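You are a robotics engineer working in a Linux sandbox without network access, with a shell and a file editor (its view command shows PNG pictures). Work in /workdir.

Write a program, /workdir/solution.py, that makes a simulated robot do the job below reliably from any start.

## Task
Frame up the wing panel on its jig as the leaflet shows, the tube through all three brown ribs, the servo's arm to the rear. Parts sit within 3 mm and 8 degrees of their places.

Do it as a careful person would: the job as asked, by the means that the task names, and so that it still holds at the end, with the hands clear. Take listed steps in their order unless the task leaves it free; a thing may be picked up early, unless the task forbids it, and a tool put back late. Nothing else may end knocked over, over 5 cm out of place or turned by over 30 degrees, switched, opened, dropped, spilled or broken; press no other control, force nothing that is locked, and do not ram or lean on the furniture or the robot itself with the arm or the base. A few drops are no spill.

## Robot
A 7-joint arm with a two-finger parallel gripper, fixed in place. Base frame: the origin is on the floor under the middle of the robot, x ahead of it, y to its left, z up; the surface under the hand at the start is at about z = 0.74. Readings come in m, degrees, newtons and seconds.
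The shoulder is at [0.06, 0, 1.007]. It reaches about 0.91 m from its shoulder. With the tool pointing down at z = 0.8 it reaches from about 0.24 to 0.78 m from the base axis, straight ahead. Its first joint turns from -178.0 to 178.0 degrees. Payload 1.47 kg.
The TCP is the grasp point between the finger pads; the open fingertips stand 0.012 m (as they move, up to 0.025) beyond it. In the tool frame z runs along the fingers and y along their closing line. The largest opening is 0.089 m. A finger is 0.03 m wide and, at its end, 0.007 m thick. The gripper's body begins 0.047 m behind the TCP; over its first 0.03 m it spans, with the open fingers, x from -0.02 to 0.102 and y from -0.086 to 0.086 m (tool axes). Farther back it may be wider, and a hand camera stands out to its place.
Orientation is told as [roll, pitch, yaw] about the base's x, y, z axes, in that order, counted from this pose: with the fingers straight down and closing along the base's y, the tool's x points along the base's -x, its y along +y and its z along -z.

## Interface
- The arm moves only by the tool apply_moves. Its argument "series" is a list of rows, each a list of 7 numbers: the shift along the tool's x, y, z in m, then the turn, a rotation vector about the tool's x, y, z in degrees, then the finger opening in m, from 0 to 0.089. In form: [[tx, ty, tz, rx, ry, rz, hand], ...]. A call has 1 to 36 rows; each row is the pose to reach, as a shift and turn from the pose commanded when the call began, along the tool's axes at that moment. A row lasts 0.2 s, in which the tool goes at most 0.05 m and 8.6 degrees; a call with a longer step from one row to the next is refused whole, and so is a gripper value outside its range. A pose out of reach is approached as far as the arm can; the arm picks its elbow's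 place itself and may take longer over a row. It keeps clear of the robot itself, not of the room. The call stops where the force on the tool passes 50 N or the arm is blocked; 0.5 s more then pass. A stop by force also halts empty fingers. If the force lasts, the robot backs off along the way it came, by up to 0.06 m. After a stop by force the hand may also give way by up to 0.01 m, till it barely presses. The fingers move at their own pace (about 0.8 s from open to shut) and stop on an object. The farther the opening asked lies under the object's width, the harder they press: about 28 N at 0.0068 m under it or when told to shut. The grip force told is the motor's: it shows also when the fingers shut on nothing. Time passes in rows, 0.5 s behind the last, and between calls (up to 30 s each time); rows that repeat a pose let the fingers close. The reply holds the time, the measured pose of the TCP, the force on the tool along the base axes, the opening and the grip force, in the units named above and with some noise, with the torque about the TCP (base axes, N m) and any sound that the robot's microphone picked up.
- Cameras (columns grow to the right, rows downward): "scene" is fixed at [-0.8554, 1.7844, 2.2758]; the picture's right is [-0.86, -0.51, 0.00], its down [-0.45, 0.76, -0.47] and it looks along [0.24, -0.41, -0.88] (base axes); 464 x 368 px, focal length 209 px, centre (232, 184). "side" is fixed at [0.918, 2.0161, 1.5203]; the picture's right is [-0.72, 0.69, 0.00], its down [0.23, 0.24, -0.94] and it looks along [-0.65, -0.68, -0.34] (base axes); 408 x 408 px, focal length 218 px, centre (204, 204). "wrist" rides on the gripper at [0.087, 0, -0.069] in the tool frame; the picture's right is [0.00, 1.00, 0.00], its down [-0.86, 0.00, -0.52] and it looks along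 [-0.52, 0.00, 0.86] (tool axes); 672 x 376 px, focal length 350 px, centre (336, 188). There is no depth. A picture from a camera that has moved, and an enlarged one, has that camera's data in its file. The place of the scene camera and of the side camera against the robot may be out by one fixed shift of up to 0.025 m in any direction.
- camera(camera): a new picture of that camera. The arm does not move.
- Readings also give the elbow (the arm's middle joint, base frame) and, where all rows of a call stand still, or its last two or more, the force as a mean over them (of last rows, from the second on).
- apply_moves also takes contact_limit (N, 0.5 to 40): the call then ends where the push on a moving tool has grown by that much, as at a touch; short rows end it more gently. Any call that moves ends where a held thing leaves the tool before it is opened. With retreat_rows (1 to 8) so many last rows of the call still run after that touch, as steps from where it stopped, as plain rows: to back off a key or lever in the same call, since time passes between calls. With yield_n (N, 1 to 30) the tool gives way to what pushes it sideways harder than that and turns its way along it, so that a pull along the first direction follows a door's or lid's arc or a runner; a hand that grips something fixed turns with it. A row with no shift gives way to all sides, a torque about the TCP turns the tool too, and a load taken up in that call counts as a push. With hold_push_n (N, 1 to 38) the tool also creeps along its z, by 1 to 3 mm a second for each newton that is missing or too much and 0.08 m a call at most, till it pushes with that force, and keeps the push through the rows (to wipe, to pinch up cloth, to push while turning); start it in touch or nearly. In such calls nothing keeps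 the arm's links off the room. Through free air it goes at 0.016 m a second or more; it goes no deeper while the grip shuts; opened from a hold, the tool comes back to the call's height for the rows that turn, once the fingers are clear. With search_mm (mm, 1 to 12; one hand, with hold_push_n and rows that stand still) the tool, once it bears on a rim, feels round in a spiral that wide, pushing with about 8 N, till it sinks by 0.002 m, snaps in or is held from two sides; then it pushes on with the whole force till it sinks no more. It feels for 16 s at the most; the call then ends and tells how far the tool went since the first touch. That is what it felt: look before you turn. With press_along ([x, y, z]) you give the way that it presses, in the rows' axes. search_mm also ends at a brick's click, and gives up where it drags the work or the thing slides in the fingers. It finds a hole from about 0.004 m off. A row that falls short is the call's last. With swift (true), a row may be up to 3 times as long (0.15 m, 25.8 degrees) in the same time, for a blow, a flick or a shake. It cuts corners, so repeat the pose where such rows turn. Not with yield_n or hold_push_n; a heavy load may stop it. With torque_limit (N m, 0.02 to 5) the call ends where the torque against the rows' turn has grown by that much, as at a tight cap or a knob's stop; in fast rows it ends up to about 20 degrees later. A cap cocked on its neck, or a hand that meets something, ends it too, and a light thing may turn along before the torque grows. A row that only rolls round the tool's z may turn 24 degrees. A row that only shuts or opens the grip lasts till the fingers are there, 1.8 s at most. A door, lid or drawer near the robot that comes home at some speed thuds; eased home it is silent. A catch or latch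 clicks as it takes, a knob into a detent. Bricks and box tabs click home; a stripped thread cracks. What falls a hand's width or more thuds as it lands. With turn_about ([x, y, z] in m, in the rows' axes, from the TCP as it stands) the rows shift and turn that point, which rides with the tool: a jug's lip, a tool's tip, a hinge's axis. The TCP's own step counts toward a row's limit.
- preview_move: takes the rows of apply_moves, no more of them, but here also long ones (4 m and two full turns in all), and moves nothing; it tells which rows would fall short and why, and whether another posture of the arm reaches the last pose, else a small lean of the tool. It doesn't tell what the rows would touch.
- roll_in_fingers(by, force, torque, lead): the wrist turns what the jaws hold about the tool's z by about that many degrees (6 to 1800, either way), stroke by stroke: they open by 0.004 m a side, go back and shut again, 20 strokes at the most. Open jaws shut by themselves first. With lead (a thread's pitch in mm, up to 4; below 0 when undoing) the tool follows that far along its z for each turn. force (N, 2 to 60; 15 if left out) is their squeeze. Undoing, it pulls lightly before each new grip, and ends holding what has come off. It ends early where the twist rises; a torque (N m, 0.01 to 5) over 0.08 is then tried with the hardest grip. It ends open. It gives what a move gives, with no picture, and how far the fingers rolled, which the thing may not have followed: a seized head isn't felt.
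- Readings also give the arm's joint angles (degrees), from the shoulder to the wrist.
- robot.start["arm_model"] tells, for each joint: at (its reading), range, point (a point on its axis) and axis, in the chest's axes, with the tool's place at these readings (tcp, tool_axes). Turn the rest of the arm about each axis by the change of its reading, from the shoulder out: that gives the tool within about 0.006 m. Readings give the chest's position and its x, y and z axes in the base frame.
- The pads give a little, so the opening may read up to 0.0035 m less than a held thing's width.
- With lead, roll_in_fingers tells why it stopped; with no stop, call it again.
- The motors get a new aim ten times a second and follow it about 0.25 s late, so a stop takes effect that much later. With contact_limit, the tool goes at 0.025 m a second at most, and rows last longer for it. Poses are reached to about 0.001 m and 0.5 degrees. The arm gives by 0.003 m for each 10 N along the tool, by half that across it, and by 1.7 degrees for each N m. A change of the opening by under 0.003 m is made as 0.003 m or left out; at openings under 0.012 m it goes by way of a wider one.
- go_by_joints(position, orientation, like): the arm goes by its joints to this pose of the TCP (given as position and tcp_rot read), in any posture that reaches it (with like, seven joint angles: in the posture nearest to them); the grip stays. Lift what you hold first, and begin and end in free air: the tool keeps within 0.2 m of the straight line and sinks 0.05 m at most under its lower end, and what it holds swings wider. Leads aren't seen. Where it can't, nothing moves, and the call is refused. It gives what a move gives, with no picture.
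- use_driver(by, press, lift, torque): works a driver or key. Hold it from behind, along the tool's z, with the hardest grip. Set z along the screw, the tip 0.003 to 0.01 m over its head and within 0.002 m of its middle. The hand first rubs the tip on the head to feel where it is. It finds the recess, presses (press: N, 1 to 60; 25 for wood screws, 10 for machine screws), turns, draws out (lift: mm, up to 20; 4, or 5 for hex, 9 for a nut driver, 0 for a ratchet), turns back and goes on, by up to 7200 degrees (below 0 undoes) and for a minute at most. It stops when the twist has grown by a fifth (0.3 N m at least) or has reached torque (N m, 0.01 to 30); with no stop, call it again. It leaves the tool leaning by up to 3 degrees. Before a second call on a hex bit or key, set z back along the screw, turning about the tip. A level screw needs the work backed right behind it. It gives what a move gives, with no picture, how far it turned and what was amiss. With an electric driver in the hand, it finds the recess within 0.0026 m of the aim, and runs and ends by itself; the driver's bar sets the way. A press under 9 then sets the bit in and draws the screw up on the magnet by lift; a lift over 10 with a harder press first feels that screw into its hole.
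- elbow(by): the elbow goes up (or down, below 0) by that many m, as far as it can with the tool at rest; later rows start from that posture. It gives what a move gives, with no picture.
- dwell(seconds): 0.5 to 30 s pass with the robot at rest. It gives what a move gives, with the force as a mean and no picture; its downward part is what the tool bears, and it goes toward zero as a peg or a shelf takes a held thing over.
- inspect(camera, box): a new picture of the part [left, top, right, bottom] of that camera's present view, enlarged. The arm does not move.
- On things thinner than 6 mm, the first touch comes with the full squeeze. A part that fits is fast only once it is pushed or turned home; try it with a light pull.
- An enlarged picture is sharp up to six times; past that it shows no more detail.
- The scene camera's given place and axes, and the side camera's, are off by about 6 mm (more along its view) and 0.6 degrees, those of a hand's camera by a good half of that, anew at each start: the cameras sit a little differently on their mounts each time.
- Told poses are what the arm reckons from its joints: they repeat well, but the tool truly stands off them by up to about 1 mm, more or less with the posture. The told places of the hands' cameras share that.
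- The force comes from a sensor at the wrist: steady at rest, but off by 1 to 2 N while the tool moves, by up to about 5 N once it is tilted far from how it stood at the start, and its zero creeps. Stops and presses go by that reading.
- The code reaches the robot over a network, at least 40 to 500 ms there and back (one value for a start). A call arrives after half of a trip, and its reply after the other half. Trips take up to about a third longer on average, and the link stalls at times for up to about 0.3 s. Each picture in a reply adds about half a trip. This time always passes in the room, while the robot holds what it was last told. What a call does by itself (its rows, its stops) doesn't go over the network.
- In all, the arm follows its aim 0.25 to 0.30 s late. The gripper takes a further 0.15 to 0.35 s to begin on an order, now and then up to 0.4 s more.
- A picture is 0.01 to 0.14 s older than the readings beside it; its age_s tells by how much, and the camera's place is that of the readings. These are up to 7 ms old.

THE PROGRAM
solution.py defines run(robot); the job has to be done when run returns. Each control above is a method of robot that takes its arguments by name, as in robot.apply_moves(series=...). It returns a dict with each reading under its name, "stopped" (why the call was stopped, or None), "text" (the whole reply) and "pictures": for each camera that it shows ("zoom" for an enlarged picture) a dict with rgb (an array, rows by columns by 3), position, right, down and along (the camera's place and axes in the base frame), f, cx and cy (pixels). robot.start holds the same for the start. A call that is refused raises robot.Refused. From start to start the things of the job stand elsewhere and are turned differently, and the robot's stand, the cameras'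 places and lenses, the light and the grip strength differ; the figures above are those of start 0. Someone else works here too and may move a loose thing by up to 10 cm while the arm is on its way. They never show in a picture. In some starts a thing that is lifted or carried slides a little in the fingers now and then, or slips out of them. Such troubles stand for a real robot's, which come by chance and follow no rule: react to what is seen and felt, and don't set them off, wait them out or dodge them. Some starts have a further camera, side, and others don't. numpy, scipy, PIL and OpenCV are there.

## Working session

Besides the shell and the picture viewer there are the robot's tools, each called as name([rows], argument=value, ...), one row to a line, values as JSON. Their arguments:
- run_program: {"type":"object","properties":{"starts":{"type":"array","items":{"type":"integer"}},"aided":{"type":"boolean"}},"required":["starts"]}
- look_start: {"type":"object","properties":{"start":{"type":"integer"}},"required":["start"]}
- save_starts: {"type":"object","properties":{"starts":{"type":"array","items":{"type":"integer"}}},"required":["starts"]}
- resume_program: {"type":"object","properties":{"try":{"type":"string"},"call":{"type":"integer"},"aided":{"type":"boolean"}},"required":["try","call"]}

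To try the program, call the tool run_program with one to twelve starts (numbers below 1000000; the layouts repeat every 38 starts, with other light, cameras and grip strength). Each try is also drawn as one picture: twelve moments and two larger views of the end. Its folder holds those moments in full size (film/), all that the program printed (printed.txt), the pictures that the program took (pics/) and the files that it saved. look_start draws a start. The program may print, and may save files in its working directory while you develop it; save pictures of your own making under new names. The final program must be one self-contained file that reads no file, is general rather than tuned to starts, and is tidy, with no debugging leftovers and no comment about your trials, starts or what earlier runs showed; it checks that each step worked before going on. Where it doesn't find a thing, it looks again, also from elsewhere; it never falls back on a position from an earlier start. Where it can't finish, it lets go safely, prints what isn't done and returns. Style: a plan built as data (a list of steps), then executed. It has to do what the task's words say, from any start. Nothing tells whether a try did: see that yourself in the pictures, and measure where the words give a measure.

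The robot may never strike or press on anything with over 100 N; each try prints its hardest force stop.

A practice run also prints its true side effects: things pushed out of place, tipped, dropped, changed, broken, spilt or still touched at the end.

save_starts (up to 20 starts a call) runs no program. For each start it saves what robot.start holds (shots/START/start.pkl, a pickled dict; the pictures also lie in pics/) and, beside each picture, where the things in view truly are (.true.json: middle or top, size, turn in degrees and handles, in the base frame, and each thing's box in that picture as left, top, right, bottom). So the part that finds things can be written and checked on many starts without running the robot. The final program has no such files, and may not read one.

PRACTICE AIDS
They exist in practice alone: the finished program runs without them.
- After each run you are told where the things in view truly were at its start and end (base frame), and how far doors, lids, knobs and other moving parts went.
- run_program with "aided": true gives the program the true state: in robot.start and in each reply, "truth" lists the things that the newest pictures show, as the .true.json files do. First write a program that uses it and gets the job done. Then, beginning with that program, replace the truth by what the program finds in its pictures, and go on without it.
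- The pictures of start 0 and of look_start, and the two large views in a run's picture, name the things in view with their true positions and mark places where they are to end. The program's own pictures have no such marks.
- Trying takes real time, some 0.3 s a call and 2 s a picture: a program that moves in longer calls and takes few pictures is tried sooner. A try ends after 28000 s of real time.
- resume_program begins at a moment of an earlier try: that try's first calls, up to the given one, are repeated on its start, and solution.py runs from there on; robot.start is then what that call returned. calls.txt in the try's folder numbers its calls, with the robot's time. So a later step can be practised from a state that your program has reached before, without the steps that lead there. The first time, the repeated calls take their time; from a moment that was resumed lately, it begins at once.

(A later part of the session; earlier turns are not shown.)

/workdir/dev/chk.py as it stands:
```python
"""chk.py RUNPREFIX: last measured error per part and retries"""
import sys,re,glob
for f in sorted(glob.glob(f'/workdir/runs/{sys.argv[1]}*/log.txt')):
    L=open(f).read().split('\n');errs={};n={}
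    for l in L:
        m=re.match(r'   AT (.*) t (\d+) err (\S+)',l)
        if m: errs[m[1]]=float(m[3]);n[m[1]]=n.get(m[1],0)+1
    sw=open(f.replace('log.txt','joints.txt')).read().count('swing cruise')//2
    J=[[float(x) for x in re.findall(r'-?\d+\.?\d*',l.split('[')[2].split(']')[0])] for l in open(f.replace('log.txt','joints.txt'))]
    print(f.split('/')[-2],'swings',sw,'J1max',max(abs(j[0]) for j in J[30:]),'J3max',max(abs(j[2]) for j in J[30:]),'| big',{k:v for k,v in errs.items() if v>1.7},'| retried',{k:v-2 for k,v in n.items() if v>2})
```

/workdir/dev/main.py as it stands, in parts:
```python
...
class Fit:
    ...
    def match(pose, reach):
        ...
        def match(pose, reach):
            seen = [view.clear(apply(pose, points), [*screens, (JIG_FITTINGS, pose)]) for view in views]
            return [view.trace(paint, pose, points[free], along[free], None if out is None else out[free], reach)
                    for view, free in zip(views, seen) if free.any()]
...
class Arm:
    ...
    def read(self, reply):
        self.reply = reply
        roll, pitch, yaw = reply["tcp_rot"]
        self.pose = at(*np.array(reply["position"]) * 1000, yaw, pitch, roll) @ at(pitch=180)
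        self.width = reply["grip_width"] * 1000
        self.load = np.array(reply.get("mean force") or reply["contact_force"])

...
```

run_program(starts=[341,342,343,344,345,346,347,348,349,350,351,352])

```text
start 341: the program ran to its end; ended at 1483 s after 915 calls; force stops 0; side effects: none; picture: runs/041_start341/film.png
truly, at the start (base frame, m): tall slotted spar middle [0.6, -0.316, 0.757], turned 0.0 degrees; low slotted spar middle [0.6, -0.35, 0.755], turned 0.0 degrees; root rib middle [0.511, 0.248, 0.761], turned -90.0 degrees; root rib middle [0.676, 0.211, 0.761], turned -90.0 degrees; root rib middle [0.511, 0.137, 0.761], turned -90.0 degrees; wing rib middle [0.511, 0.285, 0.761], turned -90.0 degrees; wing rib middle [0.511, 0.211, 0.761], turned -90.0 degrees; wing rib middle [0.511, 0.174, 0.761], turned -90.0 degrees; wing rib middle [0.676, 0.285, 0.761], turned -90.0 degrees; wing rib middle [0.676, 0.248, 0.761], turned -90.0 degrees; wing rib middle [0.676, 0.174, 0.761], turned -90.0 degrees; carbon joiner tube middle [0.47, 0.02, 0.761], turned -90.0 degrees; servo mount middle [0.468, -0.174, 0.759], turned -71.0 degrees; wing servo middle [0.447, -0.262, 0.764], turned 62.0 degrees; carbon top spar middle [0.6, -0.384, 0.762], turned 0.0 degrees; leading edge strip middle [0.6, -0.418, 0.766], turned 0.0 degrees
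truly, at the end (base frame, m): tall slotted spar middle [0.583, -0.089, 0.769], turned -90.0 degrees; low slotted spar middle [0.653, -0.089, 0.767], turned -90.0 degrees; root rib middle [0.615, 0.071, 0.773], turned -90.0 degrees; root rib middle [0.615, 0.03, 0.773], turned -90.0 degrees; root rib middle [0.615, -0.009, 0.773], turned -90.0 degrees; wing rib middle [0.615, -0.049, 0.773], turned -90.0 degrees; wing rib middle [0.615, -0.169, 0.773], turned -90.0 degrees; wing rib middle [0.615, -0.209, 0.773], turned -90.0 degrees; wing rib middle [0.615, -0.089, 0.773], turned -90.0 degrees; wing rib middle [0.615, -0.129, 0.773], turned -90.0 degrees; wing rib middle [0.615, -0.249, 0.773], turned -90.0 degrees; carbon joiner tube middle [0.604, 0.052, 0.772], turned -90.0 degrees; servo mount middle [0.617, -0.149, 0.771], turned -91.0 degrees; wing servo middle [0.619, -0.149, 0.779], turned -91.0 degrees; carbon top spar middle [0.582, -0.089, 0.783], turned -90.0 degrees; leading edge strip middle [0.547, -0.089, 0.768], turned -90.0 degrees
servo: it is not between the fingers
servo: it is not between the fingers
The wing panel is framed up.

start 342: the program ran to its end; ended at 1303 s after 873 calls; force stops 0; side effects: none; picture: runs/041_start342/film.png
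truly, at the start (base frame, m): root rib middle [0.411, 0.248, 0.761], turned -90.0 degrees; root rib middle [0.576, 0.211, 0.761], turned -90.0 degrees; root rib middle [0.411, 0.137, 0.761], turned -90.0 degrees; wing rib middle [0.411, 0.285, 0.761], turned -90.0 degrees; wing rib middle [0.411, 0.211, 0.761], turned -90.0 degrees; wing rib middle [0.411, 0.174, 0.761], turned -90.0 degrees; wing rib middle [0.576, 0.285, 0.761], turned -90.0 degrees; wing rib middle [0.576, 0.248, 0.761], turned -90.0 degrees; wing rib middle [0.576, 0.174, 0.761], turned -90.0 degrees; carbon joiner tube middle [0.37, 0.02, 0.761], turned -90.0 degrees; sunscreen middle [0.365, 0.535, 0.781], turned -100.0 degrees
truly, at the end (base frame, m): tall slotted spar middle [0.483, -0.09, 0.769], turned -90.0 degrees; low slotted spar middle [0.553, -0.09, 0.767], turned -90.0 degrees; root rib middle [0.515, 0.07, 0.773], turned -90.0 degrees; root rib middle [0.515, 0.03, 0.773], turned -90.0 degrees; root rib middle [0.515, -0.01, 0.773], turned -90.0 degrees; wing rib middle [0.515, -0.05, 0.773], turned -90.0 degrees; wing rib middle [0.515, -0.17, 0.773], turned -90.0 degrees; wing rib middle [0.515, -0.21, 0.773], turned -90.0 degrees; wing rib middle [0.515, -0.09, 0.773], turned -90.0 degrees; wing rib middle [0.515, -0.13, 0.773], turned -90.0 degrees; wing rib middle [0.515, -0.25, 0.773], turned -90.0 degrees; carbon joiner tube middle [0.504, 0.05, 0.772], turned -90.0 degrees; servo mount middle [0.518, -0.15, 0.771], turned -90.0 degrees; wing servo middle [0.52, -0.15, 0.779], turned -90.0 degrees; carbon top spar middle [0.482, -0.089, 0.783], turned -90.0 degrees; leading edge strip middle [0.447, -0.09, 0.768], turned -90.0 degrees
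The wing panel is framed up.

start 343: the program ran to its end; ended at 1408 s after 889 calls; force stops 0; side effects: none; picture: runs/041_start343/film.png
truly, at the start (base frame, m): tall slotted spar middle [0.6, -0.366, 0.757], turned 0.0 degrees; low slotted spar middle [0.6, -0.4, 0.755], turned 0.0 degrees; root rib middle [0.511, 0.198, 0.761], turned -90.0 degrees; root rib middle [0.676, 0.161, 0.761], turned -90.0 degrees; root rib middle [0.511, 0.087, 0.761], turned -90.0 degrees; wing rib middle [0.511, 0.235, 0.761], turned -90.0 degrees; wing rib middle [0.511, 0.161, 0.761], turned -90.0 degrees; wing rib middle [0.511, 0.124, 0.761], turned -90.0 degrees; wing rib middle [0.676, 0.235, 0.761], turned -90.0 degrees; wing rib middle [0.676, 0.198, 0.761], turned -90.0 degrees; wing rib middle [0.676, 0.124, 0.761], turned -90.0 degrees; carbon joiner tube middle [0.47, -0.03, 0.761], turned -90.0 degrees; servo mount middle [0.465, -0.179, 0.759], turned 0.0 degrees; wing servo middle [0.42, -0.191, 0.764], turned 170.0 degrees; leading edge strip middle [0.6, -0.468, 0.766], turned 0.0 degrees; trailing edge strip middle [0.6, -0.514, 0.763], turned 0.0 degrees
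truly, at the end (base frame, m): tall slotted spar middle [0.583, -0.14, 0.769], turned -90.0 degrees; low slotted spar middle [0.653, -0.14, 0.767], turned -90.0 degrees; root rib middle [0.615, 0.02, 0.773], turned -90.0 degrees; root rib middle [0.615, -0.02, 0.773], turned -90.0 degrees; root rib middle [0.615, -0.06, 0.773], turned -90.0 degrees; wing rib middle [0.615, -0.1, 0.773], turned -90.0 degrees; wing rib middle [0.615, -0.22, 0.773], turned -90.0 degrees; wing rib middle [0.615, -0.26, 0.773], turned -90.0 degrees; wing rib middle [0.615, -0.14, 0.773], turned -90.0 degrees; wing rib middle [0.615, -0.18, 0.773], turned -90.0 degrees; wing rib middle [0.615, -0.3, 0.773], turned -90.0 degrees; carbon joiner tube middle [0.604, -0.001, 0.772], turned -90.0 degrees; servo mount middle [0.619, -0.2, 0.771], turned -90.0 degrees; wing servo middle [0.621, -0.2, 0.779], turned -90.0 degrees; carbon top spar middle [0.582, -0.141, 0.783], turned -90.0 degrees; leading edge strip middle [0.547, -0.14, 0.768], turned -90.0 degrees
The wing panel is framed up.

start 344: the program ran to its end; ended at 1088 s after 732 calls; force stops 0; side effects: none; picture: runs/041_start344/film.png
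truly, at the start (base frame, m): tall slotted spar middle [0.65, -0.316, 0.757], turned 0.0 degrees; low slotted spar middle [0.65, -0.35, 0.755], turned 0.0 degrees; root rib middle [0.726, 0.211, 0.761], turned -90.0 degrees; wing rib middle [0.726, 0.174, 0.761], turned -90.0 degrees; carbon joiner tube middle [0.52, 0.02, 0.761], turned -90.0 degrees; servo mount middle [0.476, -0.151, 0.759], turned -78.0 degrees; wing servo middle [0.499, -0.238, 0.764], turned 28.0 degrees; carbon top spar middle [0.65, -0.384, 0.762], turned 0.0 degrees; leading edge strip middle [0.65, -0.418, 0.766], turned 0.0 degrees; trailing edge strip middle [0.65, -0.464, 0.763], turned 0.0 degrees; green kit board middle [0.65, -0.09, 0.751], turned -90.0 degrees; wing jig middle [0.67, -0.09, 0.759], turned -90.0 degrees
truly, at the end (base frame, m): tall slotted spar middle [0.633, -0.089, 0.769], turned -90.0 degrees; low slotted spar middle [0.703, -0.09, 0.767], turned -90.0 degrees; root rib middle [0.665, 0.071, 0.773], turned -90.0 degrees; root rib middle [0.665, 0.031, 0.773], turned -90.0 degrees; root rib middle [0.665, -0.009, 0.773], turned -90.0 degrees; wing rib middle [0.665, -0.049, 0.773], turned -90.0 degrees; wing rib middle [0.665, -0.169, 0.773], turned -90.0 degrees; wing rib middle [0.665, -0.209, 0.773], turned -90.0 degrees; wing rib middle [0.665, -0.089, 0.773], turned -90.0 degrees; wing rib middle [0.665, -0.129, 0.773], turned -90.0 degrees; wing rib middle [0.665, -0.249, 0.773], turned -90.0 degrees; carbon joiner tube middle [0.654, 0.051, 0.772], turned -90.0 degrees; servo mount middle [0.667, -0.149, 0.771], turned -90.0 degrees; wing servo middle [0.669, -0.149, 0.779], turned -90.0 degrees; carbon top spar middle [0.633, -0.089, 0.783], turned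 -90.0 degrees; leading edge strip middle [0.598, -0.089, 0.768], turned -90.0 degrees
The wing panel is framed up.

start 345: the program ran to its end; ended at 947 s after 732 calls; force stops 0; side effects: none; picture: runs/041_start345/film.png
truly, at the start (base frame, m): tall slotted spar middle [0.65, -0.266, 0.757], turned 0.0 degrees; root rib middle [0.561, 0.298, 0.761], turned -90.0 degrees; root rib middle [0.726, 0.261, 0.761], turned -90.0 degrees; root rib middle [0.561, 0.187, 0.761], turned -90.0 degrees; wing rib middle [0.561, 0.335, 0.761], turned -90.0 degrees; wing rib middle [0.561, 0.261, 0.761], turned -90.0 degrees; wing rib middle [0.561, 0.224, 0.761], turned -90.0 degrees; wing rib middle [0.726, 0.335, 0.761], turned -90.0 degrees; wing rib middle [0.726, 0.298, 0.761], turned -90.0 degrees; wing rib middle [0.726, 0.224, 0.761], turned -90.0 degrees; carbon joiner tube middle [0.52, 0.07, 0.761], turned -90.0 degrees; leading edge strip middle [0.65, -0.368, 0.766], turned 0.0 degrees; trailing edge strip middle [0.65, -0.414, 0.763], turned 0.0 degrees; sunscreen middle [0.515, 0.585, 0.781], turned -100.0 degrees; stopwatch middle [0.514, 0.666, 0.748], turned -75.0 degrees
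truly, at the end (base frame, m): tall slotted spar middle [0.633, -0.04, 0.769], turned -90.0 degrees; low slotted spar middle [0.703, -0.04, 0.767], turned -90.0 degrees; root rib middle [0.665, 0.12, 0.773], turned -90.0 degrees; root rib middle [0.665, 0.08, 0.773], turned -90.0 degrees; root rib middle [0.665, 0.04, 0.773], turned -90.0 degrees; wing rib middle [0.665, 0.0, 0.773], turned -90.0 degrees; wing rib middle [0.665, -0.12, 0.773], turned -90.0 degrees; wing rib middle [0.665, -0.16, 0.773], turned -90.0 degrees; wing rib middle [0.665, -0.04, 0.773], turned -90.0 degrees; wing rib middle [0.665, -0.08, 0.773], turned -90.0 degrees; wing rib middle [0.665, -0.2, 0.773], turned -90.0 degrees; carbon joiner tube middle [0.654, 0.099, 0.772], turned -90.0 degrees; servo mount middle [0.669, -0.1, 0.771], turned -90.0 degrees; wing servo middle [0.671, -0.1, 0.779], turned -90.0 degrees; carbon top spar middle [0.633, -0.039, 0.783], turned -90.0 degrees; leading edge strip middle [0.597, -0.039, 0.768], turned -90.0 degrees
The wing panel is framed up.

start 346: the program ran to its end; ended at 1206 s after 818 calls; force stops 0; side effects: none; picture: runs/041_start346/film.png
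truly, at the start (base frame, m): tall slotted spar middle [0.6, -0.316, 0.757], turned 0.0 degrees; low slotted spar middle [0.6, -0.35, 0.755], turned 0.0 degrees; root rib middle [0.511, 0.248, 0.761], turned -90.0 degrees; root rib middle [0.676, 0.211, 0.761], turned -90.0 degrees; root rib middle [0.511, 0.137, 0.761], turned -90.0 degrees; wing rib middle [0.511, 0.211, 0.761], turned -90.0 degrees; wing rib middle [0.511, 0.174, 0.761], turned -90.0 degrees; wing rib middle [0.676, 0.285, 0.761], turned -90.0 degrees; wing rib middle [0.676, 0.248, 0.761], turned -90.0 degrees; wing rib middle [0.676, 0.174, 0.761], turned -90.0 degrees; carbon joiner tube middle [0.47, 0.02, 0.761], turned -90.0 degrees; servo mount middle [0.454, -0.162, 0.759], turned -138.0 degrees; wing servo middle [0.456, -0.281, 0.764], turned -3.0 degrees; carbon top spar middle [0.6, -0.384, 0.762], turned 0.0 degrees; leading edge strip middle [0.6, -0.418, 0.766], turned 0.0 degrees; trailing edge strip middle [0.6, -0.464, 0.763], turned 0.0 degrees
truly, at the end (base frame, m): tall slotted spar middle [0.584, -0.091, 0.769], turned -90.0 degrees; low slotted spar middle [0.654, -0.091, 0.767], turned -90.0 degrees; root rib middle [0.616, 0.069, 0.773], turned -90.0 degrees; root rib middle [0.616, 0.029, 0.773], turned -90.0 degrees; root rib middle [0.616, -0.011, 0.773], turned -90.0 degrees; wing rib middle [0.616, -0.051, 0.773], turned -90.0 degrees; wing rib middle [0.615, -0.17, 0.773], turned -90.0 degrees; wing rib middle [0.615, -0.21, 0.773], turned -90.0 degrees; wing rib middle [0.616, -0.091, 0.773], turned -90.0 degrees; wing rib middle [0.616, -0.13, 0.773], turned -90.0 degrees; wing rib middle [0.615, -0.25, 0.773], turned -90.0 degrees; carbon joiner tube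 middle [0.606, 0.049, 0.772], turned -90.0 degrees; servo mount middle [0.62, -0.15, 0.771], turned -90.0 degrees; wing servo middle [0.623, -0.15, 0.779], turned -90.0 degrees; carbon top spar middle [0.583, -0.091, 0.783], turned -90.0 degrees; leading edge strip middle [0.548, -0.09, 0.768], turned -90.0 degrees
The wing panel is framed up.

start 347: the program ran to its end; ended at 1161 s after 747 calls; force stops 0; side effects: none; picture: runs/041_start347/film.png
truly, at the start (base frame, m): tall slotted spar middle [0.6, -0.316, 0.757], turned 0.0 degrees; low slotted spar middle [0.6, -0.35, 0.755], turned 0.0 degrees; wing rib middle [0.676, 0.174, 0.761], turned -90.0 degrees; carbon joiner tube middle [0.47, 0.02, 0.761], turned -90.0 degrees; servo mount middle [0.422, -0.116, 0.759], turned -63.0 degrees; carbon top spar middle [0.6, -0.384, 0.762], turned 0.0 degrees; leading edge strip middle [0.6, -0.418, 0.766], turned 0.0 degrees; trailing edge strip middle [0.6, -0.464, 0.763], turned 0.0 degrees; green kit board middle [0.6, -0.09, 0.751], turned -90.0 degrees; wing jig middle [0.62, -0.09, 0.759], turned -90.0 degrees
truly, at the end (base frame, m): tall slotted spar middle [0.583, -0.09, 0.769], turned -90.0 degrees; low slotted spar middle [0.653, -0.09, 0.767], turned -90.0 degrees; root rib middle [0.615, 0.07, 0.773], turned -90.0 degrees; root rib middle [0.615, 0.03, 0.773], turned -90.0 degrees; root rib middle [0.615, -0.01, 0.773], turned -90.0 degrees; wing rib middle [0.615, -0.05, 0.773], turned -90.0 degrees; wing rib middle [0.615, -0.17, 0.773], turned -90.0 degrees; wing rib middle [0.615, -0.21, 0.773], turned -90.0 degrees; wing rib middle [0.615, -0.09, 0.773], turned -90.0 degrees; wing rib middle [0.615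, -0.129, 0.773], turned -90.0 degrees; wing rib middle [0.615, -0.25, 0.773], turned -90.0 degrees; carbon joiner tube middle [0.605, 0.05, 0.772], turned -90.0 degrees; servo mount middle [0.618, -0.15, 0.771], turned -90.0 degrees; wing servo middle [0.62, -0.149, 0.779], turned -90.0 degrees; carbon top spar middle [0.583, -0.089, 0.783], turned -90.0 degrees; leading edge strip middle [0.548, -0.089, 0.768], turned -90.0 degrees
The wing panel is framed up.

start 348: the program ran to its end; ended at 1199 s after 844 calls; force stops 0; side effects: none; picture: runs/041_start348/film.png
truly, at the start (base frame, m): tall slotted spar middle [0.55, -0.366, 0.757], turned 0.0 degrees; low slotted spar middle [0.55, -0.4, 0.755], turned 0.0 degrees; root rib middle [0.626, 0.161, 0.761], turned -90.0 degrees; root rib middle [0.461, 0.087, 0.761], turned -90.0 degrees; wing rib middle [0.461, 0.235, 0.761], turned -90.0 degrees; wing rib middle [0.461, 0.124, 0.761], turned -90.0 degrees; wing rib middle [0.626, 0.235, 0.761], turned -90.0 degrees; wing rib middle [0.626, 0.198, 0.761], turned -90.0 degrees; wing rib middle [0.626, 0.124, 0.761], turned -90.0 degrees; carbon joiner tube middle [0.42, -0.03, 0.761], turned -90.0 degrees; servo mount middle [0.381, -0.22, 0.759], turned -170.0 degrees; wing servo middle [0.415, -0.314, 0.764], turned -111.0 degrees; carbon top spar middle [0.55, -0.434, 0.762], turned 0.0 degrees; leading edge strip middle [0.55, -0.468, 0.766], turned 0.0 degrees; trailing edge strip middle [0.55, -0.514, 0.763], turned 0.0 degrees; wing jig middle [0.57, -0.14, 0.759], turned -90.0 degrees
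truly, at the end (base frame, m): tall slotted spar middle [0.533, -0.14, 0.769], turned -90.0 degrees; low slotted spar middle [0.603, -0.14, 0.767], turned -90.0 degrees; root rib middle [0.565, 0.02, 0.773], turned -90.0 degrees; root rib middle [0.565, -0.02, 0.773], turned -90.0 degrees; root rib middle [0.565, -0.06, 0.773], turned -90.0 degrees; wing rib middle [0.565, -0.1, 0.773], turned -90.0 degrees; wing rib middle [0.565, -0.22, 0.773], turned -90.0 degrees; wing rib middle [0.565, -0.26, 0.773], turned -90.0 degrees; wing rib middle [0.565, -0.14, 0.773], turned -90.0 degrees; wing rib middle [0.565, -0.18, 0.773], turned -90.0 degrees; wing rib middle [0.565, -0.3, 0.773], turned -90.0 degrees; carbon joiner tube middle [0.555, 0.0, 0.772], turned -90.0 degrees; servo mount middle [0.567, -0.201, 0.771], turned -90.0 degrees; wing servo middle [0.569, -0.201, 0.779], turned -90.0 degrees; carbon top spar middle [0.532, -0.14, 0.783], turned -90.0 degrees; leading edge strip middle [0.497, -0.14, 0.768], turned -90.0 degrees
truly, parts that move: teal mailer front wall turns from 90 (shut) to 0 (open) degrees: 0 at the start, 0 to 0 on the way, 0 at the end
The wing panel is framed up.

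start 349: the program ran to its end; ended at 956 s after 747 calls; force stops 0; side effects: none; picture: runs/041_start349/film.png
truly, at the start (base frame, m): tall slotted spar middle [0.65, -0.266, 0.757], turned 0.0 degrees; low slotted spar middle [0.65, -0.3, 0.755], turned 0.0 degrees; root rib middle [0.561, 0.298, 0.761], turned -90.0 degrees; root rib middle [0.726, 0.261, 0.761], turned -90.0 degrees; wing rib middle [0.561, 0.335, 0.761], turned -90.0 degrees; wing rib middle [0.561, 0.261, 0.761], turned -90.0 degrees; wing rib middle [0.726, 0.335, 0.761], turned -90.0 degrees; wing rib middle [0.726, 0.224, 0.761], turned -90.0 degrees; carbon joiner tube middle [0.52, 0.07, 0.761], turned -90.0 degrees; servo mount middle [0.512, -0.1, 0.759], turned -15.0 degrees; wing servo middle [0.529, -0.215, 0.764], turned -153.0 degrees; carbon top spar middle [0.65, -0.334, 0.762], turned 0.0 degrees; leading edge strip middle [0.65, -0.368, 0.766], turned 0.0 degrees; trailing edge strip middle [0.65, -0.414, 0.763], turned 0.0 degrees; green kit board middle [0.65, -0.04, 0.751], turned -90.0 degrees; wing jig middle [0.67, -0.04, 0.759], turned -90.0 degrees
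truly, at the end (base frame, m): tall slotted spar middle [0.635, -0.04, 0.769], turned -90.0 degrees; low slotted spar middle [0.705, -0.041, 0.767], turned -90.0 degrees; root rib middle [0.667, 0.12, 0.773], turned -90.0 degrees; root rib middle [0.667, 0.08, 0.773], turned -90.0 degrees; root rib middle [0.667, 0.039, 0.773], turned -90.0 degrees; wing rib middle [0.667, 0.0, 0.773], turned -90.0 degrees; wing rib middle [0.666, -0.121, 0.773], turned -90.0 degrees; wing rib middle [0.666, -0.161, 0.773], turned -90.0 degrees; wing rib middle [0.667, -0.041, 0.773], turned -90.0 degrees; wing rib middle [0.666, -0.08, 0.773], turned -90.0 degrees; wing rib middle [0.666, -0.201, 0.773], turned -90.0 degrees; carbon joiner tube middle [0.657, 0.101, 0.772], turned -90.0 degrees; servo mount middle [0.671, -0.1, 0.771], turned -90.0 degrees; wing servo middle [0.673, -0.099, 0.779], turned -90.0 degrees; carbon top spar middle [0.634, -0.039, 0.783], turned -90.0 degrees; leading edge strip middle [0.599, -0.04, 0.768], turned -90.0 degrees
trailing edge: it is not between the fingers
The wing panel is framed up.

start 350: the program ran to its end; ended at 1059 s after 762 calls; force stops 0; side effects: none; picture: runs/041_start350/film.png
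truly, at the start (base frame, m): tall slotted spar middle [0.6, -0.316, 0.757], turned 0.0 degrees; low slotted spar middle [0.6, -0.35, 0.755], turned 0.0 degrees; root rib middle [0.511, 0.248, 0.761], turned -90.0 degrees; root rib middle [0.676, 0.211, 0.761], turned -90.0 degrees; root rib middle [0.511, 0.137, 0.761], turned -90.0 degrees; wing rib middle [0.511, 0.285, 0.761], turned -90.0 degrees; wing rib middle [0.511, 0.211, 0.761], turned -90.0 degrees; wing rib middle [0.511, 0.174, 0.761], turned -90.0 degrees; wing rib middle [0.676, 0.285, 0.761], turned -90.0 degrees; wing rib middle [0.676, 0.248, 0.761], turned -90.0 degrees; wing rib middle [0.676, 0.174, 0.761], turned -90.0 degrees; carbon joiner tube middle [0.47, 0.02, 0.761], turned -90.0 degrees; servo mount middle [0.456, -0.159, 0.759], turned -139.0 degrees; wing servo middle [0.461, -0.247, 0.764], turned 46.0 degrees; carbon top spar middle [0.6, -0.384, 0.762], turned 0.0 degrees; leading edge strip middle [0.6, -0.418, 0.766], turned 0.0 degrees
truly, at the end (base frame, m): tall slotted spar middle [0.583, -0.089, 0.769], turned -90.0 degrees; low slotted spar middle [0.653, -0.089, 0.767], turned -90.0 degrees; root rib middle [0.615, 0.071, 0.773], turned -90.0 degrees; root rib middle [0.615, 0.031, 0.773], turned -90.0 degrees; root rib middle [0.615, -0.009, 0.773], turned -90.0 degrees; wing rib middle [0.615, -0.049, 0.773], turned -90.0 degrees; wing rib middle [0.615, -0.169, 0.773], turned -90.0 degrees; wing rib middle [0.615, -0.209, 0.773], turned -90.0 degrees; wing rib middle [0.615, -0.089, 0.773], turned -90.0 degrees; wing rib middle [0.615, -0.129, 0.773], turned -90.0 degrees; wing rib middle [0.615, -0.249, 0.773], turned -90.0 degrees; carbon joiner tube middle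 [0.605, 0.05, 0.772], turned -90.0 degrees; servo mount middle [0.619, -0.149, 0.771], turned -90.0 degrees; wing servo middle [0.621, -0.149, 0.779], turned -90.0 degrees; carbon top spar middle [0.583, -0.09, 0.783], turned -90.0 degrees; leading edge strip middle [0.548, -0.09, 0.768], turned -90.0 degrees
The wing panel is framed up.

start 351: the program ran to its end; ended at 1083 s after 807 calls; force stops 0; side effects: none; picture: runs/041_start351/film.png
truly, at the start (base frame, m): tall slotted spar middle [0.55, -0.216, 0.757], turned 0.0 degrees; low slotted spar middle [0.55, -0.25, 0.755], turned 0.0 degrees; root rib middle [0.626, 0.311, 0.761], turned -90.0 degrees; root rib middle [0.461, 0.237, 0.761], turned -90.0 degrees; wing rib middle [0.461, 0.311, 0.761], turned -90.0 degrees; wing rib middle [0.461, 0.274, 0.761], turned -90.0 degrees; wing rib middle [0.626, 0.385, 0.761], turned -90.0 degrees; wing rib middle [0.626, 0.348, 0.761], turned -90.0 degrees; wing rib middle [0.626, 0.274, 0.761], turned -90.0 degrees; carbon joiner tube middle [0.42, 0.12, 0.761], turned -90.0 degrees; servo mount middle [0.382, 0.037, 0.759], turned 2.0 degrees; carbon top spar middle [0.55, -0.284, 0.762], turned 0.0 degrees; leading edge strip middle [0.55, -0.318, 0.766], turned 0.0 degrees; trailing edge strip middle [0.55, -0.364, 0.763], turned 0.0 degrees; wing jig middle [0.57, 0.01, 0.759], turned -90.0 degrees; green kit board middle [0.55, 0.01, 0.751], turned -90.0 degrees
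truly, at the end (base frame, m): tall slotted spar middle [0.534, 0.01, 0.769], turned -90.0 degrees; low slotted spar middle [0.604, 0.01, 0.767], turned -90.0 degrees; root rib middle [0.565, 0.17, 0.773], turned -90.0 degrees; root rib middle [0.565, 0.13, 0.773], turned -90.0 degrees; root rib middle [0.565, 0.09, 0.773], turned -90.0 degrees; wing rib middle [0.565, 0.05, 0.773], turned -90.0 degrees; wing rib middle [0.565, -0.07, 0.773], turned -90.0 degrees; wing rib middle [0.565, -0.11, 0.773], turned -90.0 degrees; wing rib middle [0.565, 0.01, 0.773], turned -90.0 degrees; wing rib middle [0.565, -0.03, 0.773], turned -90.0 degrees; wing rib middle [0.565, -0.15, 0.773], turned -90.0 degrees; carbon joiner tube middle [0.555, 0.149, 0.772], turned -90.0 degrees; servo mount middle [0.569, -0.051, 0.771], turned -90.0 degrees; wing servo middle [0.572, -0.051, 0.779], turned -91.0 degrees; carbon top spar middle [0.533, 0.009, 0.783], turned -90.0 degrees; leading edge strip middle [0.498, 0.01, 0.768], turned -90.0 degrees
The wing panel is framed up.

start 352: the program ran to its end; ended at 1147 s after 900 calls; force stops 0; side effects: none; picture: runs/041_start352/film.png
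truly, at the start (base frame, m): tall slotted spar middle [0.55, -0.166, 0.757], turned 0.0 degrees; low slotted spar middle [0.55, -0.2, 0.755], turned 0.0 degrees; root rib middle [0.461, 0.398, 0.761], turned -90.0 degrees; root rib middle [0.626, 0.361, 0.761], turned -90.0 degrees; root rib middle [0.461, 0.287, 0.761], turned -90.0 degrees; wing rib middle [0.461, 0.435, 0.761], turned -90.0 degrees; wing rib middle [0.461, 0.361, 0.761], turned -90.0 degrees; wing rib middle [0.461, 0.324, 0.761], turned -90.0 degrees; wing rib middle [0.626, 0.435, 0.761], turned -90.0 degrees; wing rib middle [0.626, 0.398, 0.761], turned -90.0 degrees; wing rib middle [0.626, 0.324, 0.761], turned -90.0 degrees; carbon joiner tube middle [0.42, 0.17, 0.761], turned -90.0 degrees; servo mount middle [0.415, 0.021, 0.759], turned 0.0 degrees; carbon top spar middle [0.55, -0.234, 0.762], turned 0.0 degrees; leading edge strip middle [0.55, -0.268, 0.766], turned 0.0 degrees; trailing edge strip middle [0.55, -0.314, 0.763], turned 0.0 degrees
truly, at the end (base frame, m): tall slotted spar middle [0.534, 0.059, 0.769], turned -90.0 degrees; low slotted spar middle [0.604, 0.06, 0.767], turned -90.0 degrees; root rib middle [0.565, 0.219, 0.773], turned -90.0 degrees; root rib middle [0.565, 0.179, 0.773], turned -90.0 degrees; root rib middle [0.566, 0.14, 0.773], turned -90.0 degrees; wing rib middle [0.566, 0.099, 0.773], turned -90.0 degrees; wing rib middle [0.566, -0.021, 0.773], turned -90.0 degrees; wing rib middle [0.566, -0.061, 0.773], turned -90.0 degrees; wing rib middle [0.566, 0.059, 0.773], turned -90.0 degrees; wing rib middle [0.566, 0.019, 0.773], turned -90.0 degrees; wing rib middle [0.566, -0.101, 0.773], turned -90.0 degrees; carbon joiner tube middle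 [0.556, 0.198, 0.772], turned -90.0 degrees; servo mount middle [0.57, 0.0, 0.771], turned -90.0 degrees; wing servo middle [0.573, 0.0, 0.779], turned -90.0 degrees; carbon top spar middle [0.534, 0.061, 0.783], turned -90.0 degrees; leading edge strip middle [0.498, 0.059, 0.768], turned -90.0 degrees
tube: it does not go through the ribs
servo mount: it is not where it was
The wing panel is framed up.
```

```bash
cd /workdir; python3 dev/chk.py 041 | cut -c1-260; for s in 341 349 352; do echo == $s; grep -n -B8 -A14 -E "^(servo|trailing edge|servo mount): " runs/041_start$s/log.txt | grep -v "fit\[search" | cut -c1-150; done | head -150
```

```text
041_start341 swings 4 J1max 81.0 J3max 95.0 | big {'servo': 2.0} | retried {'servo': 4}
041_start342 swings 2 J1max 88.0 J3max 53.0 | big {'servo mount': 2.0} | retried {'servo': 1, 'top spar': 1}
041_start343 swings 2 J1max 86.0 J3max 56.0 | big {'tube': 1.8, 'servo mount': 2.3} | retried {'servo': 1, 'top spar': 1}
041_start344 swings 1 J1max 50.0 J3max 62.0 | big {'servo': 1.8} | retried {}
041_start345 swings 1 J1max 49.0 J3max 60.0 | big {'tube': 2.0} | retried {}
041_start346 swings 1 J1max 71.0 J3max 52.0 | big {} | retried {'top spar': 1}
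041_start347 swings 3 J1max 69.0 J3max 67.0 | big {} | retried {}
041_start348 swings 2 J1max 48.0 J3max 58.0 | big {'servo': 1.9} | retried {'top spar': 1}
041_start349 swings 0 J1max 49.0 J3max 41.0 | big {} | retried {}
041_start350 swings 1 J1max 61.0 J3max 54.0 | big {'tube': 1.9, 'servo mount': 2.3} | retried {'servo': 1}
041_start351 swings 1 J1max 63.0 J3max 48.0 | big {'top spar': 1.8} | retried {'servo': 2}
041_start352 swings 2 J1max 50.0 J3max 61.0 | big {'top spar': 1.8} | retried {'tube': 1, 'servo mount': 1, 'leading edge': 1}
== 341
344-   fit[measure] n110 0.87 163 [-0.51 -0.44  0.61  0.8   0.44  0.22] 
345-   fit[measure] n110 0.60 109 [ 0.26  0.38  0.69 -1.12  1.32  0.02] 
346-   AT servo t 908 err 202.6 [-168.83 -173.48  -11.19    0.51   -0.13  152.07] 
347-   GRASP [ 0.  0. 13.] yaw 180 (0, 23)
348-   fit[take] n111 0.91 85 [-0.08 -0.11 -0.   -0.   -0.   -0.11] 
349-    tips c [-168.15 -173.12    8.25] F [-0.2  0.   0.3] w 22.9 
350-    tips c [-168.87 -174.21    0.75] F [-0.2  0.1  0. ] w 22.9 
351-    part   [ -94.23 -115.95   42.38] F [-0.1  0.2 -0.2] w 0.0 stopped in row 18: the held thing left the tool; the command
352:servo: it is not between the fingers
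353-   fit[measure] n113 0.11 18 [ 2.17  3.02 -0.63  9.65 -3.85 -3.44] 
362-   fit[measure] n119 0.66 122 [-0.18 -0.82  0.37 -1.27  0.37 -0.29] 
363-   fit[measure] n119 0.54 94 [ 0.1   0.87  0.51  1.19  1.59 -0.61] 
364-   AT servo t 956 err 131.0 [-113.49 -106.24   -0.19   -1.45   62.08  159.5 ] 
365-   GRASP [ 0.  0. 13.] yaw 180 (0, 23)
366-   fit[take] n120 0.90 84 [-0.87  1.29  0.03  0.    0.01 -0.62] 
367-    tips c [-129.44 -101.69    7.73] F [-0.1  0.3 -0.4] w 22.9 
368-    tips c [-124.26 -104.2     5.94] F [ 0.1 -0.2  0. ] w 22.9 
369-    part   [ -93.47 -104.4    52.66] F [-0.1 -0.3 -0.2] w 0.0 stopped in row 23: the held thing left the tool; the command
370:servo: it is not between the fingers
371-   fit[measure] n122 0.10 19 [ 3.08  2.   -0.42  0.41 -1.33 -2.64] 
377-   fit[measure] n128 0.77 157 [-0.26  0.97  0.11  0.15 -0.09  6.14] 
378-   fit[measure] n128 0.46 90 [-0.05 -0.51  0.04  1.39  1.35  7.2 ] 
379-   AT servo t 1016 err 146.0 [-123.55 -128.03   -3.57  -91.3     0.63   46.87] 
380-   GRASP [ 0.   4.3 11. ] yaw -45 (0, 42.8)
381-   fit[take] n129 0.86 85 [-0.09 -0.   -0.06 -0.   -0.11 -0.  ] 
382-    tips c [-132.72 -121.5    -2.94] F [-0.3  0.1  0. ] w 42.8 
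383-    tips c [-131.1  -121.78   -9.34] F [ 0.1 -0.2 -0.6] w 42.8 
384-    part c [-169.89   -9.96   -2.93] F [-0.19 -0.12 -0.01] w 31.9 
== 349
397-    part   [69.93 -0.15  5.8 ] F [ 1.53 -0.39  2.73] w 25.6 
398-    part   [70.08 -0.25  5.8 ] F [-0.23  0.36  2.6 ] w 25.6 
399-    part   [69.98 -0.29  5.93] F [ 0.21 -0.51  0.92] w 25.6 
400-   SINK 6.0
401-    part   [69.76 -1.15  5.8 ] F [0.83 0.   1.39] w 25.6 
402-    part   [67.2  -3.28 10.63] F [-3.08  0.63  3.41] w 14.8 
403-    part   [66.95 -3.58 11.53] F [-17.3   -0.6   15.15] w 13.2 
404-    part   [65.52 -3.06 10.1 ] F [-6.07 -0.34  5.49] w 0.0 stopped in row 3: the held thing left the tool; the commande
405:trailing edge: it is not between the fingers
406-   fit[measure] n124 0.89 208 [-2.08  5.51 -9.9  -0.    0.24  0.15] 
407-   AT trailing edge t 831 err 0.9 [ 70.58  -0.17   0.58  -0.22   0.02 -90.04] [ 0.17 -0.72  0.58 -0.22  0.02 -0.04]
408-DONE trailing edge t 831 real 1244
409-   fit[measure] n128 0.96 273 [-0.06  0.17 -0.39  0.   -0.09 -0.27] 
410-   AT leading edge t 840 err 332.1 [ -19.93 -328.04   -1.52   -0.01   -0.08   -0.27] 
411-   GRASP [-20.   0.   1.] yaw 0 (0, 22)
412-   fit[take] n129 1.00 127 [-0.    0.08  0.   -0.    0.    0.21] 
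413-    tips c [ -39.93 -327.37    4.46] F [-0.2 -0.1  0.1] w 22.0 
414-    tips c [ -39.49 -328.03   -1.94] F [-0.2 -0.2  0. ] w 22.0 
415-   fit[sight] n130 1.00 46 [-0.    0.07 -0.    0.    0.   -0.08] 
416-   jig[sight] 0.98 94 [ 0.81 -0.11 -1.03  0.01 -0.04 -0.07]
417-    part c [-71.33  -0.18  17.83] F [-0.05  0.05 -0.15] w 10.8 
418-    part c [-71.09   0.7   15.7 ] F [ 0.06 -0.25  0.  ] w 10.8 
419-    part   [-70.99  -0.11  14.03] F [-0.1  -0.2   1.27] w 10.8 
== 352
344-   fit[measure] n105 0.84 253 [-0.06 -0.1  -0.28  0.17 -0.21 -0.16] 
345-   fit[measure] n105 0.71 213 [ 0.17  0.12 -0.25 -0.18  1.27 -0.64] 
346-   AT servo mount t 774 err 155.9 [-155.17  -39.76  -12.79    0.53   -0.33   89.86] 
347-   GRASP [24.4  0.  14. ] yaw -90 (0, 16.6)
348-   fit[take] n106 0.16 21 [-1.68  0.72 -0.01 -0.   -0.   -0.07] 
349:servo mount: it is not where it was
350-   fit[measure] n108 0.14 51 [ 0.75 -2.65  3.96 -4.77 -8.   -3.48] 
355-   fit[measure] n114 0.91 277 [ 0.04  0.35 -0.28 -0.16 -0.37 -0.22] 
356-   fit[measure] n114 0.79 224 [ 0.18 -0.45 -0.45  0.34  2.02 -0.8 ] 
357-   AT servo mount t 796 err 171.4 [-149.29   25.27  -11.95    0.29   -0.22   89.5 ] 
358-   GRASP [24.4  0.  16.5] yaw -90 (0, 16.6)
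359-   fit[take] n115 0.99 139 [-0.    0.13  0.01  0.01  0.    0.06] 
360-    tips c [-149.37   49.36    9.45] F [-0.1  0.   0. ] w 17.5 
361-    tips c [-149.06   49.06    3.15] F [-0.1  0.   0.2] w 17.5 
362-   fit[sight] n116 0.92 91 [ 0.61 -0.23 -0.    0.   -0.    0.05] 
363-   jig[sight] 0.99 245 [-0.1  -0.39 -0.56 -0.05 -0.06 -0.07]
```

View /workdir/runs/041_start349/film.png

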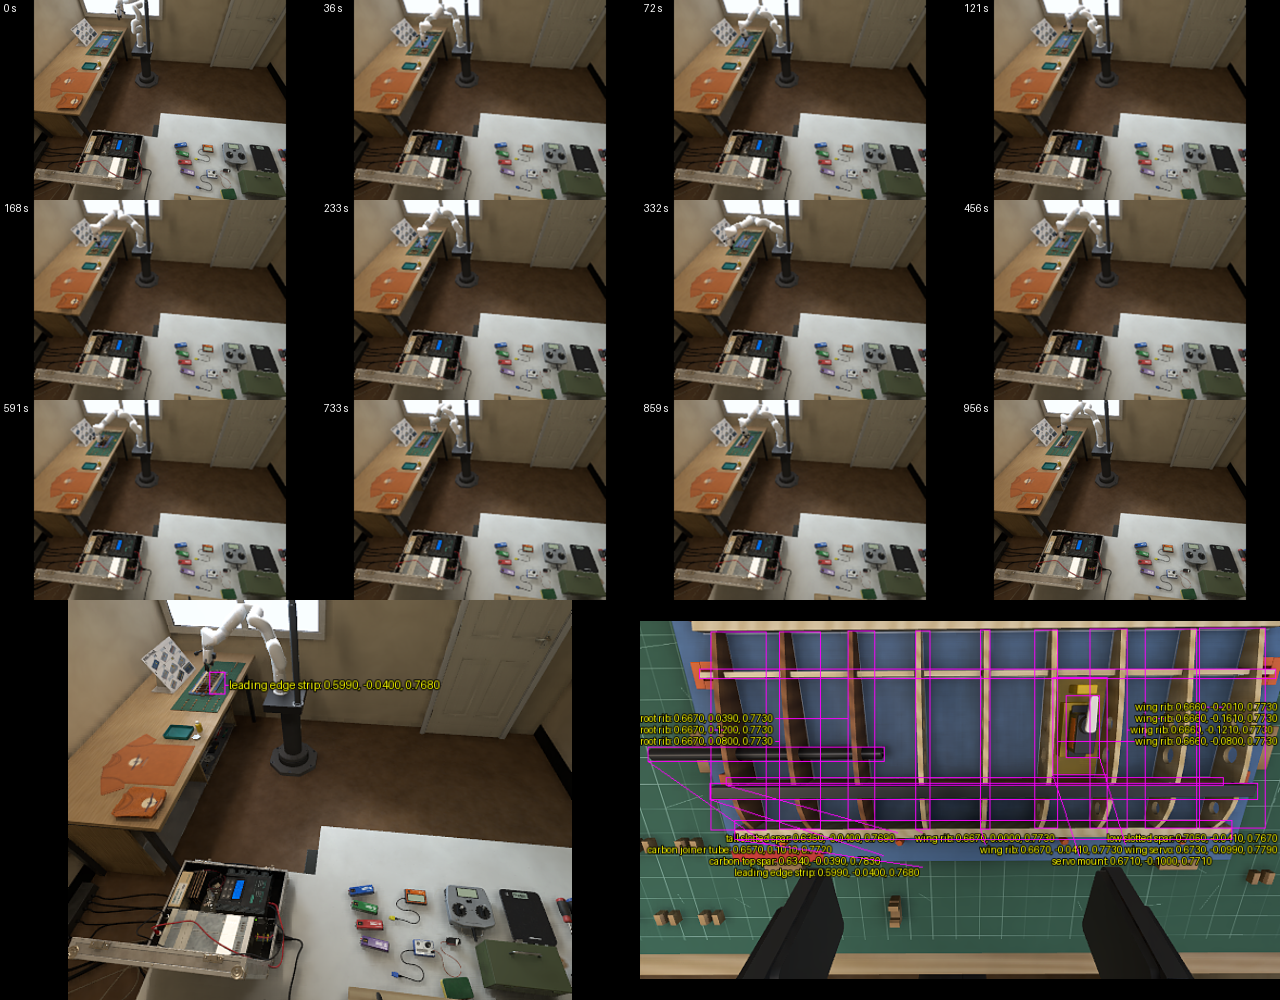

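```bash
cd /workdir; sed -n 378,408p runs/041_start349/log.txt | cut -c1-150; cat > dev/te.py <<'E'
import sys,glob,re
name=sys.argv[1]
for f in sorted(sum([glob.glob(f'runs/{r}_*/log.txt') for r in sys.argv[2:]],[])):
    L=open(f).read().split('\n');on=False;out=[];prev='';mx=0
    for l in L:
        if f'AT {name} t' in l: on=True
        if not on: continue
        if 'GRASP' in l: out.append('G'+l.split('GRASP')[1].split('yaw')[0].replace('  ',' '))
        m=re.match(r'\s+part\s+c?\s*\[(.*?)\] F \[(.*?)\]',l)
        if m:
            prev=m.group(1).split();mx=max(mx,*[abs(float(v)) for v in m.group(2).split()])
        if 'SINK' in l: out.append('S%s(%s %s)'%(l.split()[1],prev[0],prev[1]))
        if 'RUB' in l: out.append(l.split()[1])
        if l.startswith(name): out.append('!!')
        if f'AT {name} t' in l and float(l.split('err')[1].split()[0])<20: out.append('e'+l.split('err')[1].split()[0])
        if f'DONE {name} t' in l: break
    print(f.split('/')[1][4:],'F%.0f'%mx,' '.join(out)[:260])
E
python3 dev/te.py "trailing edge" 031 040 041
```

```text
   AT servo t 768 err 1.2 [ -1.09 -59.21   3.51  -0.16   0.88  -0.09] [ 0.41  0.79  0.51 -0.16  0.88 -0.09]
DONE servo t 768 real 1141
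   fit[measure] n118 0.82 221 [-0.07  0.    0.97 -0.   -0.4  -0.3 ] 
   AT trailing edge t 777 err 384.9 [ -19.65 -374.01   -0.91    0.     -0.4    -0.27] 
   GRASP [-20.    0.   -2.2] yaw 0 (2, 37)
   fit[take] n119 0.98 122 [-0.    0.01 -0.02 -0.01  0.01  0.25] 
    tips c [ -40.94 -373.7     4.61] F [ 0.1 -0.1 -0.2] w 37.2 
    tips c [ -39.91 -373.76   -2.47] F [ 0.  -0.7  0.3] w 37.2 
   fit[sight] n120 1.00 67 [-0.    0.08 -0.   -0.    0.   -0.12] 
   jig[sight] 0.82 46 [-0.17  0.   -0.08 -0.01 -0.02 -0.07]
    part c [72.   -0.05 14.3 ] F [ 0.22 -0.06 -0.15] w 25.6 
    part c [70.83 -0.05 12.1 ] F [-0.02  0.13 -0.56] w 25.6 
    part   [70.73 -0.15  9.6 ] F [ 0.   -0.2  -0.46] w 25.6 
    part   [70.63 -0.11  8.06] F [-0.49 -0.16  0.7 ] w 25.6 
    part   [70.58 -0.07  7.73] F [-1.59 -0.69  3.34] w 25.6 
    part   [70.88 -0.21  5.96] F [-1.01 -0.55  2.68] w 25.6 
    part   [70.88 -0.11  5.96] F [-2.37 -0.44  4.82] w 25.6 
    part   [71.02 -0.15  5.9 ] F [-3.44 -0.33  6.37] w 25.6 
    part   [70.96 -0.15  5.9 ] F [-2.28 -0.16  7.08] w 25.6 
    part   [69.93 -0.15  5.8 ] F [ 1.53 -0.39  2.73] w 25.6 
    part   [70.08 -0.25  5.8 ] F [-0.23  0.36  2.6 ] w 25.6 
    part   [69.98 -0.29  5.93] F [ 0.21 -0.51  0.92] w 25.6 
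   SINK 6.0
    part   [69.76 -1.15  5.8 ] F [0.83 0.   1.39] w 25.6 
    part   [67.2  -3.28 10.63] F [-3.08  0.63  3.41] w 14.8 
    part   [66.95 -3.58 11.53] F [-17.3   -0.6   15.15] w 13.2 
    part   [65.52 -3.06 10.1 ] F [-6.07 -0.34  5.49] w 0.0 stopped in row 3: the held thing left the tool; the commande
trailing edge: it is not between the fingers
   fit[measure] n124 0.89 208 [-2.08  5.51 -9.9  -0.    0.24  0.15] 
   AT trailing edge t 831 err 0.9 [ 70.58  -0.17   0.58  -0.22   0.02 -90.04] [ 0.17 -0.72  0.58 -0.22  0.02 -0.04]
DONE trailing edge t 831 real 1244
start317 F6 G [-20.  0.  -2.2]  S1.8(71.02 0.05) e0.8
start318 F0 
start319 F10 G [-20.  0.  -2.2]  S7.2(70.06 -0.98) drops S3.7(68.43 2.94) drops S1.1(68.56 -1.1) e0.9
start320 F8 G [-20.  0.  -2.2]  S8.6(70.4 -0.25) drops S2.0(69.21 -1.1) e1.6
start321 F7 G [-20.  0.  -2.2]  S8.7(69.69 -0.63) drops S1.6(69.26 -1.28) e0.7
start322 F7 G [-20.  0.  -2.2]  S2.9(71.1 -1.52) e0.6
start323 F8 G [-20.  0.  -2.2]  S7.5(70.37 -1.01) drops S3.5(69.89 -0.27) drops S1.8(69.64 1.95) e0.5
start324 F9 G [-20.  0.  -2.2]  S9.9(70.96 -0.65) drops S2.5(70.73 -0.67) e0.8
start325 F0 
start326 F8 G [-20.  0.  -2.2]  S3.6(71.79 -0.55) drops S1.6(71.9 1.51) e0.9
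start327 F8 G [-20.  0.  -2.2]  S9.3(71.06 -0.26) drops S4.4(69.17 -2.76) drops S2.3(68.27 1.2) e1.1
start328 F8 G [-20.  0.  -2.2]  S2.6(69.82 -1.31) e1.0
start329 F10 G [-20.  0.  -2.2]  S3.3(70.02 -0.2) e1.0
start330 F8 G [-20.  0.  -2.2]  S4.6(70.41 0.58) drops S2.4(70.74 -2.52) e0.6
start331 F9 G [-20.  0.  -2.2]  S8.0(69.34 0.52) drops S4.9(69.26 0.3) drops S2.1(68.96 -2.) e1.0
start332 F10 G [-20.  0.  -2.2]  S3.9(69.14 1.02) caught e1.3
start333 F8 G [-20.  0.  -2.2]  S8.4(69.69 0.52) drops S2.4(68.44 0.08) e1.7
start334 F12 G [-20.  0.  -2.2]  S5.3(69.86 -0.08) caught e1.1
start335 F7 G [-20.  0.  -2.2]  S2.1(69.47 0.39) e0.9
start336 F8 G [-20.  0.  -2.2]  S2.4(68.94 0.55) e1.1
start337 F8 G [-20.  0.  -2.2]  S7.8(69.18 -1.32) drops S1.7(68.78 -1.58) e1.3
start338 F6 G [-20.  0.  -2.2]  S1.9(71.31 0.33) e1.1
start339 F7 G [-20.  0.  -2.2]  S2.5(71.04 0.06) e0.8
start340 F9 G [-20.  0.  -2.2]  S3.9(70.05 0.79) drops S2.4(69.66 1.72) e0.6
start341 F10 G [-20.  0.  -2.2]  S3.4(71.38 0.81) caught e0.8
start342 F8 G [-20.  0.  -2.2]  S4.3(70.95 -0.34) drops S2.8(71.15 2.5) e1.0
start343 F7 G [-20.  0.  -2.2]  S8.4(70.82 0.04) drops S1.2(70.36 2.22) e0.7
start344 F7 G [-20.  0.  -2.2]  S3.0(71.14 0.35) e0.8
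start345 F6 G [-20.  0.  -2.2]  S1.7(71.47 0.47) e0.7
start346 F9 G [-20.  0.  -2.2]  S5.0(69.44 0.11) drops S2.4(69.32 -1.89) e1.0
start347 F7 G [-20.  0.  -2.2]  S3.1(70.41 -0.24) e0.8
start348 F8 G [-20.  0.  -2.2]  S4.2(70.62 -0.09) drops S2.6(70.18 2.23) e1.1
start349 F17 G [-20.  0.  -2.2]  S6.0(69.98 -0.29) !! e0.9
start350 F8 G [-20.  0.  -2.2]  S2.7(71.16 1.) e0.9
start351 F8 G [-20.  0.  -2.2]  S3.7(70.41 0.42) drops S2.1(69.88 2.7) e1.0
start352 F8 G [-20.  0.  -2.2]  S2.6(69.23 -0.57) e1.1
```

```bash
cd /workdir; cat dev/t9.py; cat dev/jl.py; echo; head -1 runs/040_start332/log.txt; grep -n "" runs/040_start332/calls.txt | awk '{print}' | sed -n '1,3p'; grep -E " (90[0-9]|91[0-2])\.[0-9]+ ?" runs/040_start332/calls.txt | cut -c1-120 | head -20; sed -n 384,400p runs/041_start341/log.txt | cut -c1-150
```

```text
def restore(robot,line):
    import re
    v=[float(x) for x in re.findall(r'-?\d+\.?\d*',line)]
    r=robot.camera(camera='wrist')
    st=dict(robot.dwell(seconds=0.5));st['pictures']=r['pictures'];st['arm_model']={'point':[[0,0,0],[0.06,0,0]]}
    robot.start=st
    plan=make_plan()
    b=Builder(robot,[a[0] for _,_,a in plan if a])
    b.jig=twist(np.array(v[:6]));b.eye.mounting=twist(np.array(v[6:12]));b.eye.balance=np.array(v[12:])
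    b.arm.opening=max(b.arm.width,12)
    return b,[a for _,_,a in plan if a]
def test(robot):
    b,steps=restore(robot,JIGLINE)
    for p,_ in steps[:-1]: b.lying[p]=p.place
    p=steps[-1][0]
    for roll,y in ((-58,-60),(-60,-75),(-57,-50)):
        pose=b.locate(p)
        if roll==-58: pose=b.find_ends(p,pose)
        b.take(p,pose)
        print('width',b.arm.width)
        if b.arm.width<7: break
        flat=at(y=y)@p.home
        b.set_down(p,flat@at(0,-3,2)@p.shape.turned(roll=roll))
        b.lying[p],b.held=flat,None
        b.let_go(p,10)
        print('toppled')
    else: return
    b.lay(p);b.let_go(p)
    b.install(*steps[-1]);b.withdraw()
JIGLINE='JIG [668.58 -40.39 761.69   0.06   0.16   0.12] [-0.94 -1.81 -1.75  0.24 -0.14 -0.25] [0.94 1.01 1.06]'

JIG [570.07 -91.51 761.36  -0.12   0.05  -0.07] [-0.5  -1.04 -4.32  0.16 -0.18 -0.17] [0.92 1.   1.1 ]
1:1 3.6 s go_by_joints
2:2 4.9 s dwell
3:3 5.1 s camera
613 900.0 s apply_moves
614 901.5 s apply_moves
615 903.3 s apply_moves
616 904.7 s apply_moves
617 908.2 s apply_moves
618 908.5 s camera
619 910.1 s apply_moves
620 910.4 s camera
    part c [-169.89   -9.96   -2.93] F [-0.19 -0.12 -0.01] w 31.9 
    part   [-169.88   -9.97   -4.83] F [-0.04 -0.16 -0.11] w 31.9 
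    part   [-169.43   -9.93   -5.15] F [-1.19 -0.2   4.36] w 31.9 
    part   [-169.2    -9.8    -5.17] F [-0.9   0.31  7.1 ] w 31.9 
    part   [-170.63  -10.03   -5.15] F [-0.31 -0.18  0.67] w 31.9 
   SINK 1.0
   fit[measure] n131 0.77 147 [-1.58  0.13 -0.54 -1.02  1.18 -0.95] 
   AT servo t 1057 err 183.1 [-172.22  -10.57   -5.28  -91.05   -1.05   -1.41] 
   GRASP [ 0.  -9.4  3. ] yaw -90 (0, 42.8)
   fit[take] n132 0.80 74 [-0.5   0.01 -0.3  -0.   -0.48 -0.01] 
    tips c [-172.09   -1.63    7.63] F [-0.3  0.  -0.1] w 42.8 
    tips c [-173.29   -7.05    3.78] F [-0.2 -0.3  0.3] w 42.8 
    part c [-169.77  -10.15   -6.84] F [-1.89  0.55  5.07] w 31.9 stopped in row 15: the force on the tool changed by as much 
    part   [-169.77  -10.11   -6.81] F [-0.93  0.24  3.  ] w 31.9 
    part   [-169.77  -10.11   -6.91] F [-1.92  0.71  5.7 ] w 31.9 
    part   [-169.72  -10.15   -6.94] F [-1.22  0.22  7.43] w 31.9 
    part   [-170.57   -9.55   -6.84] F [ 0.21 -0.44  1.03] w 31.9 
```

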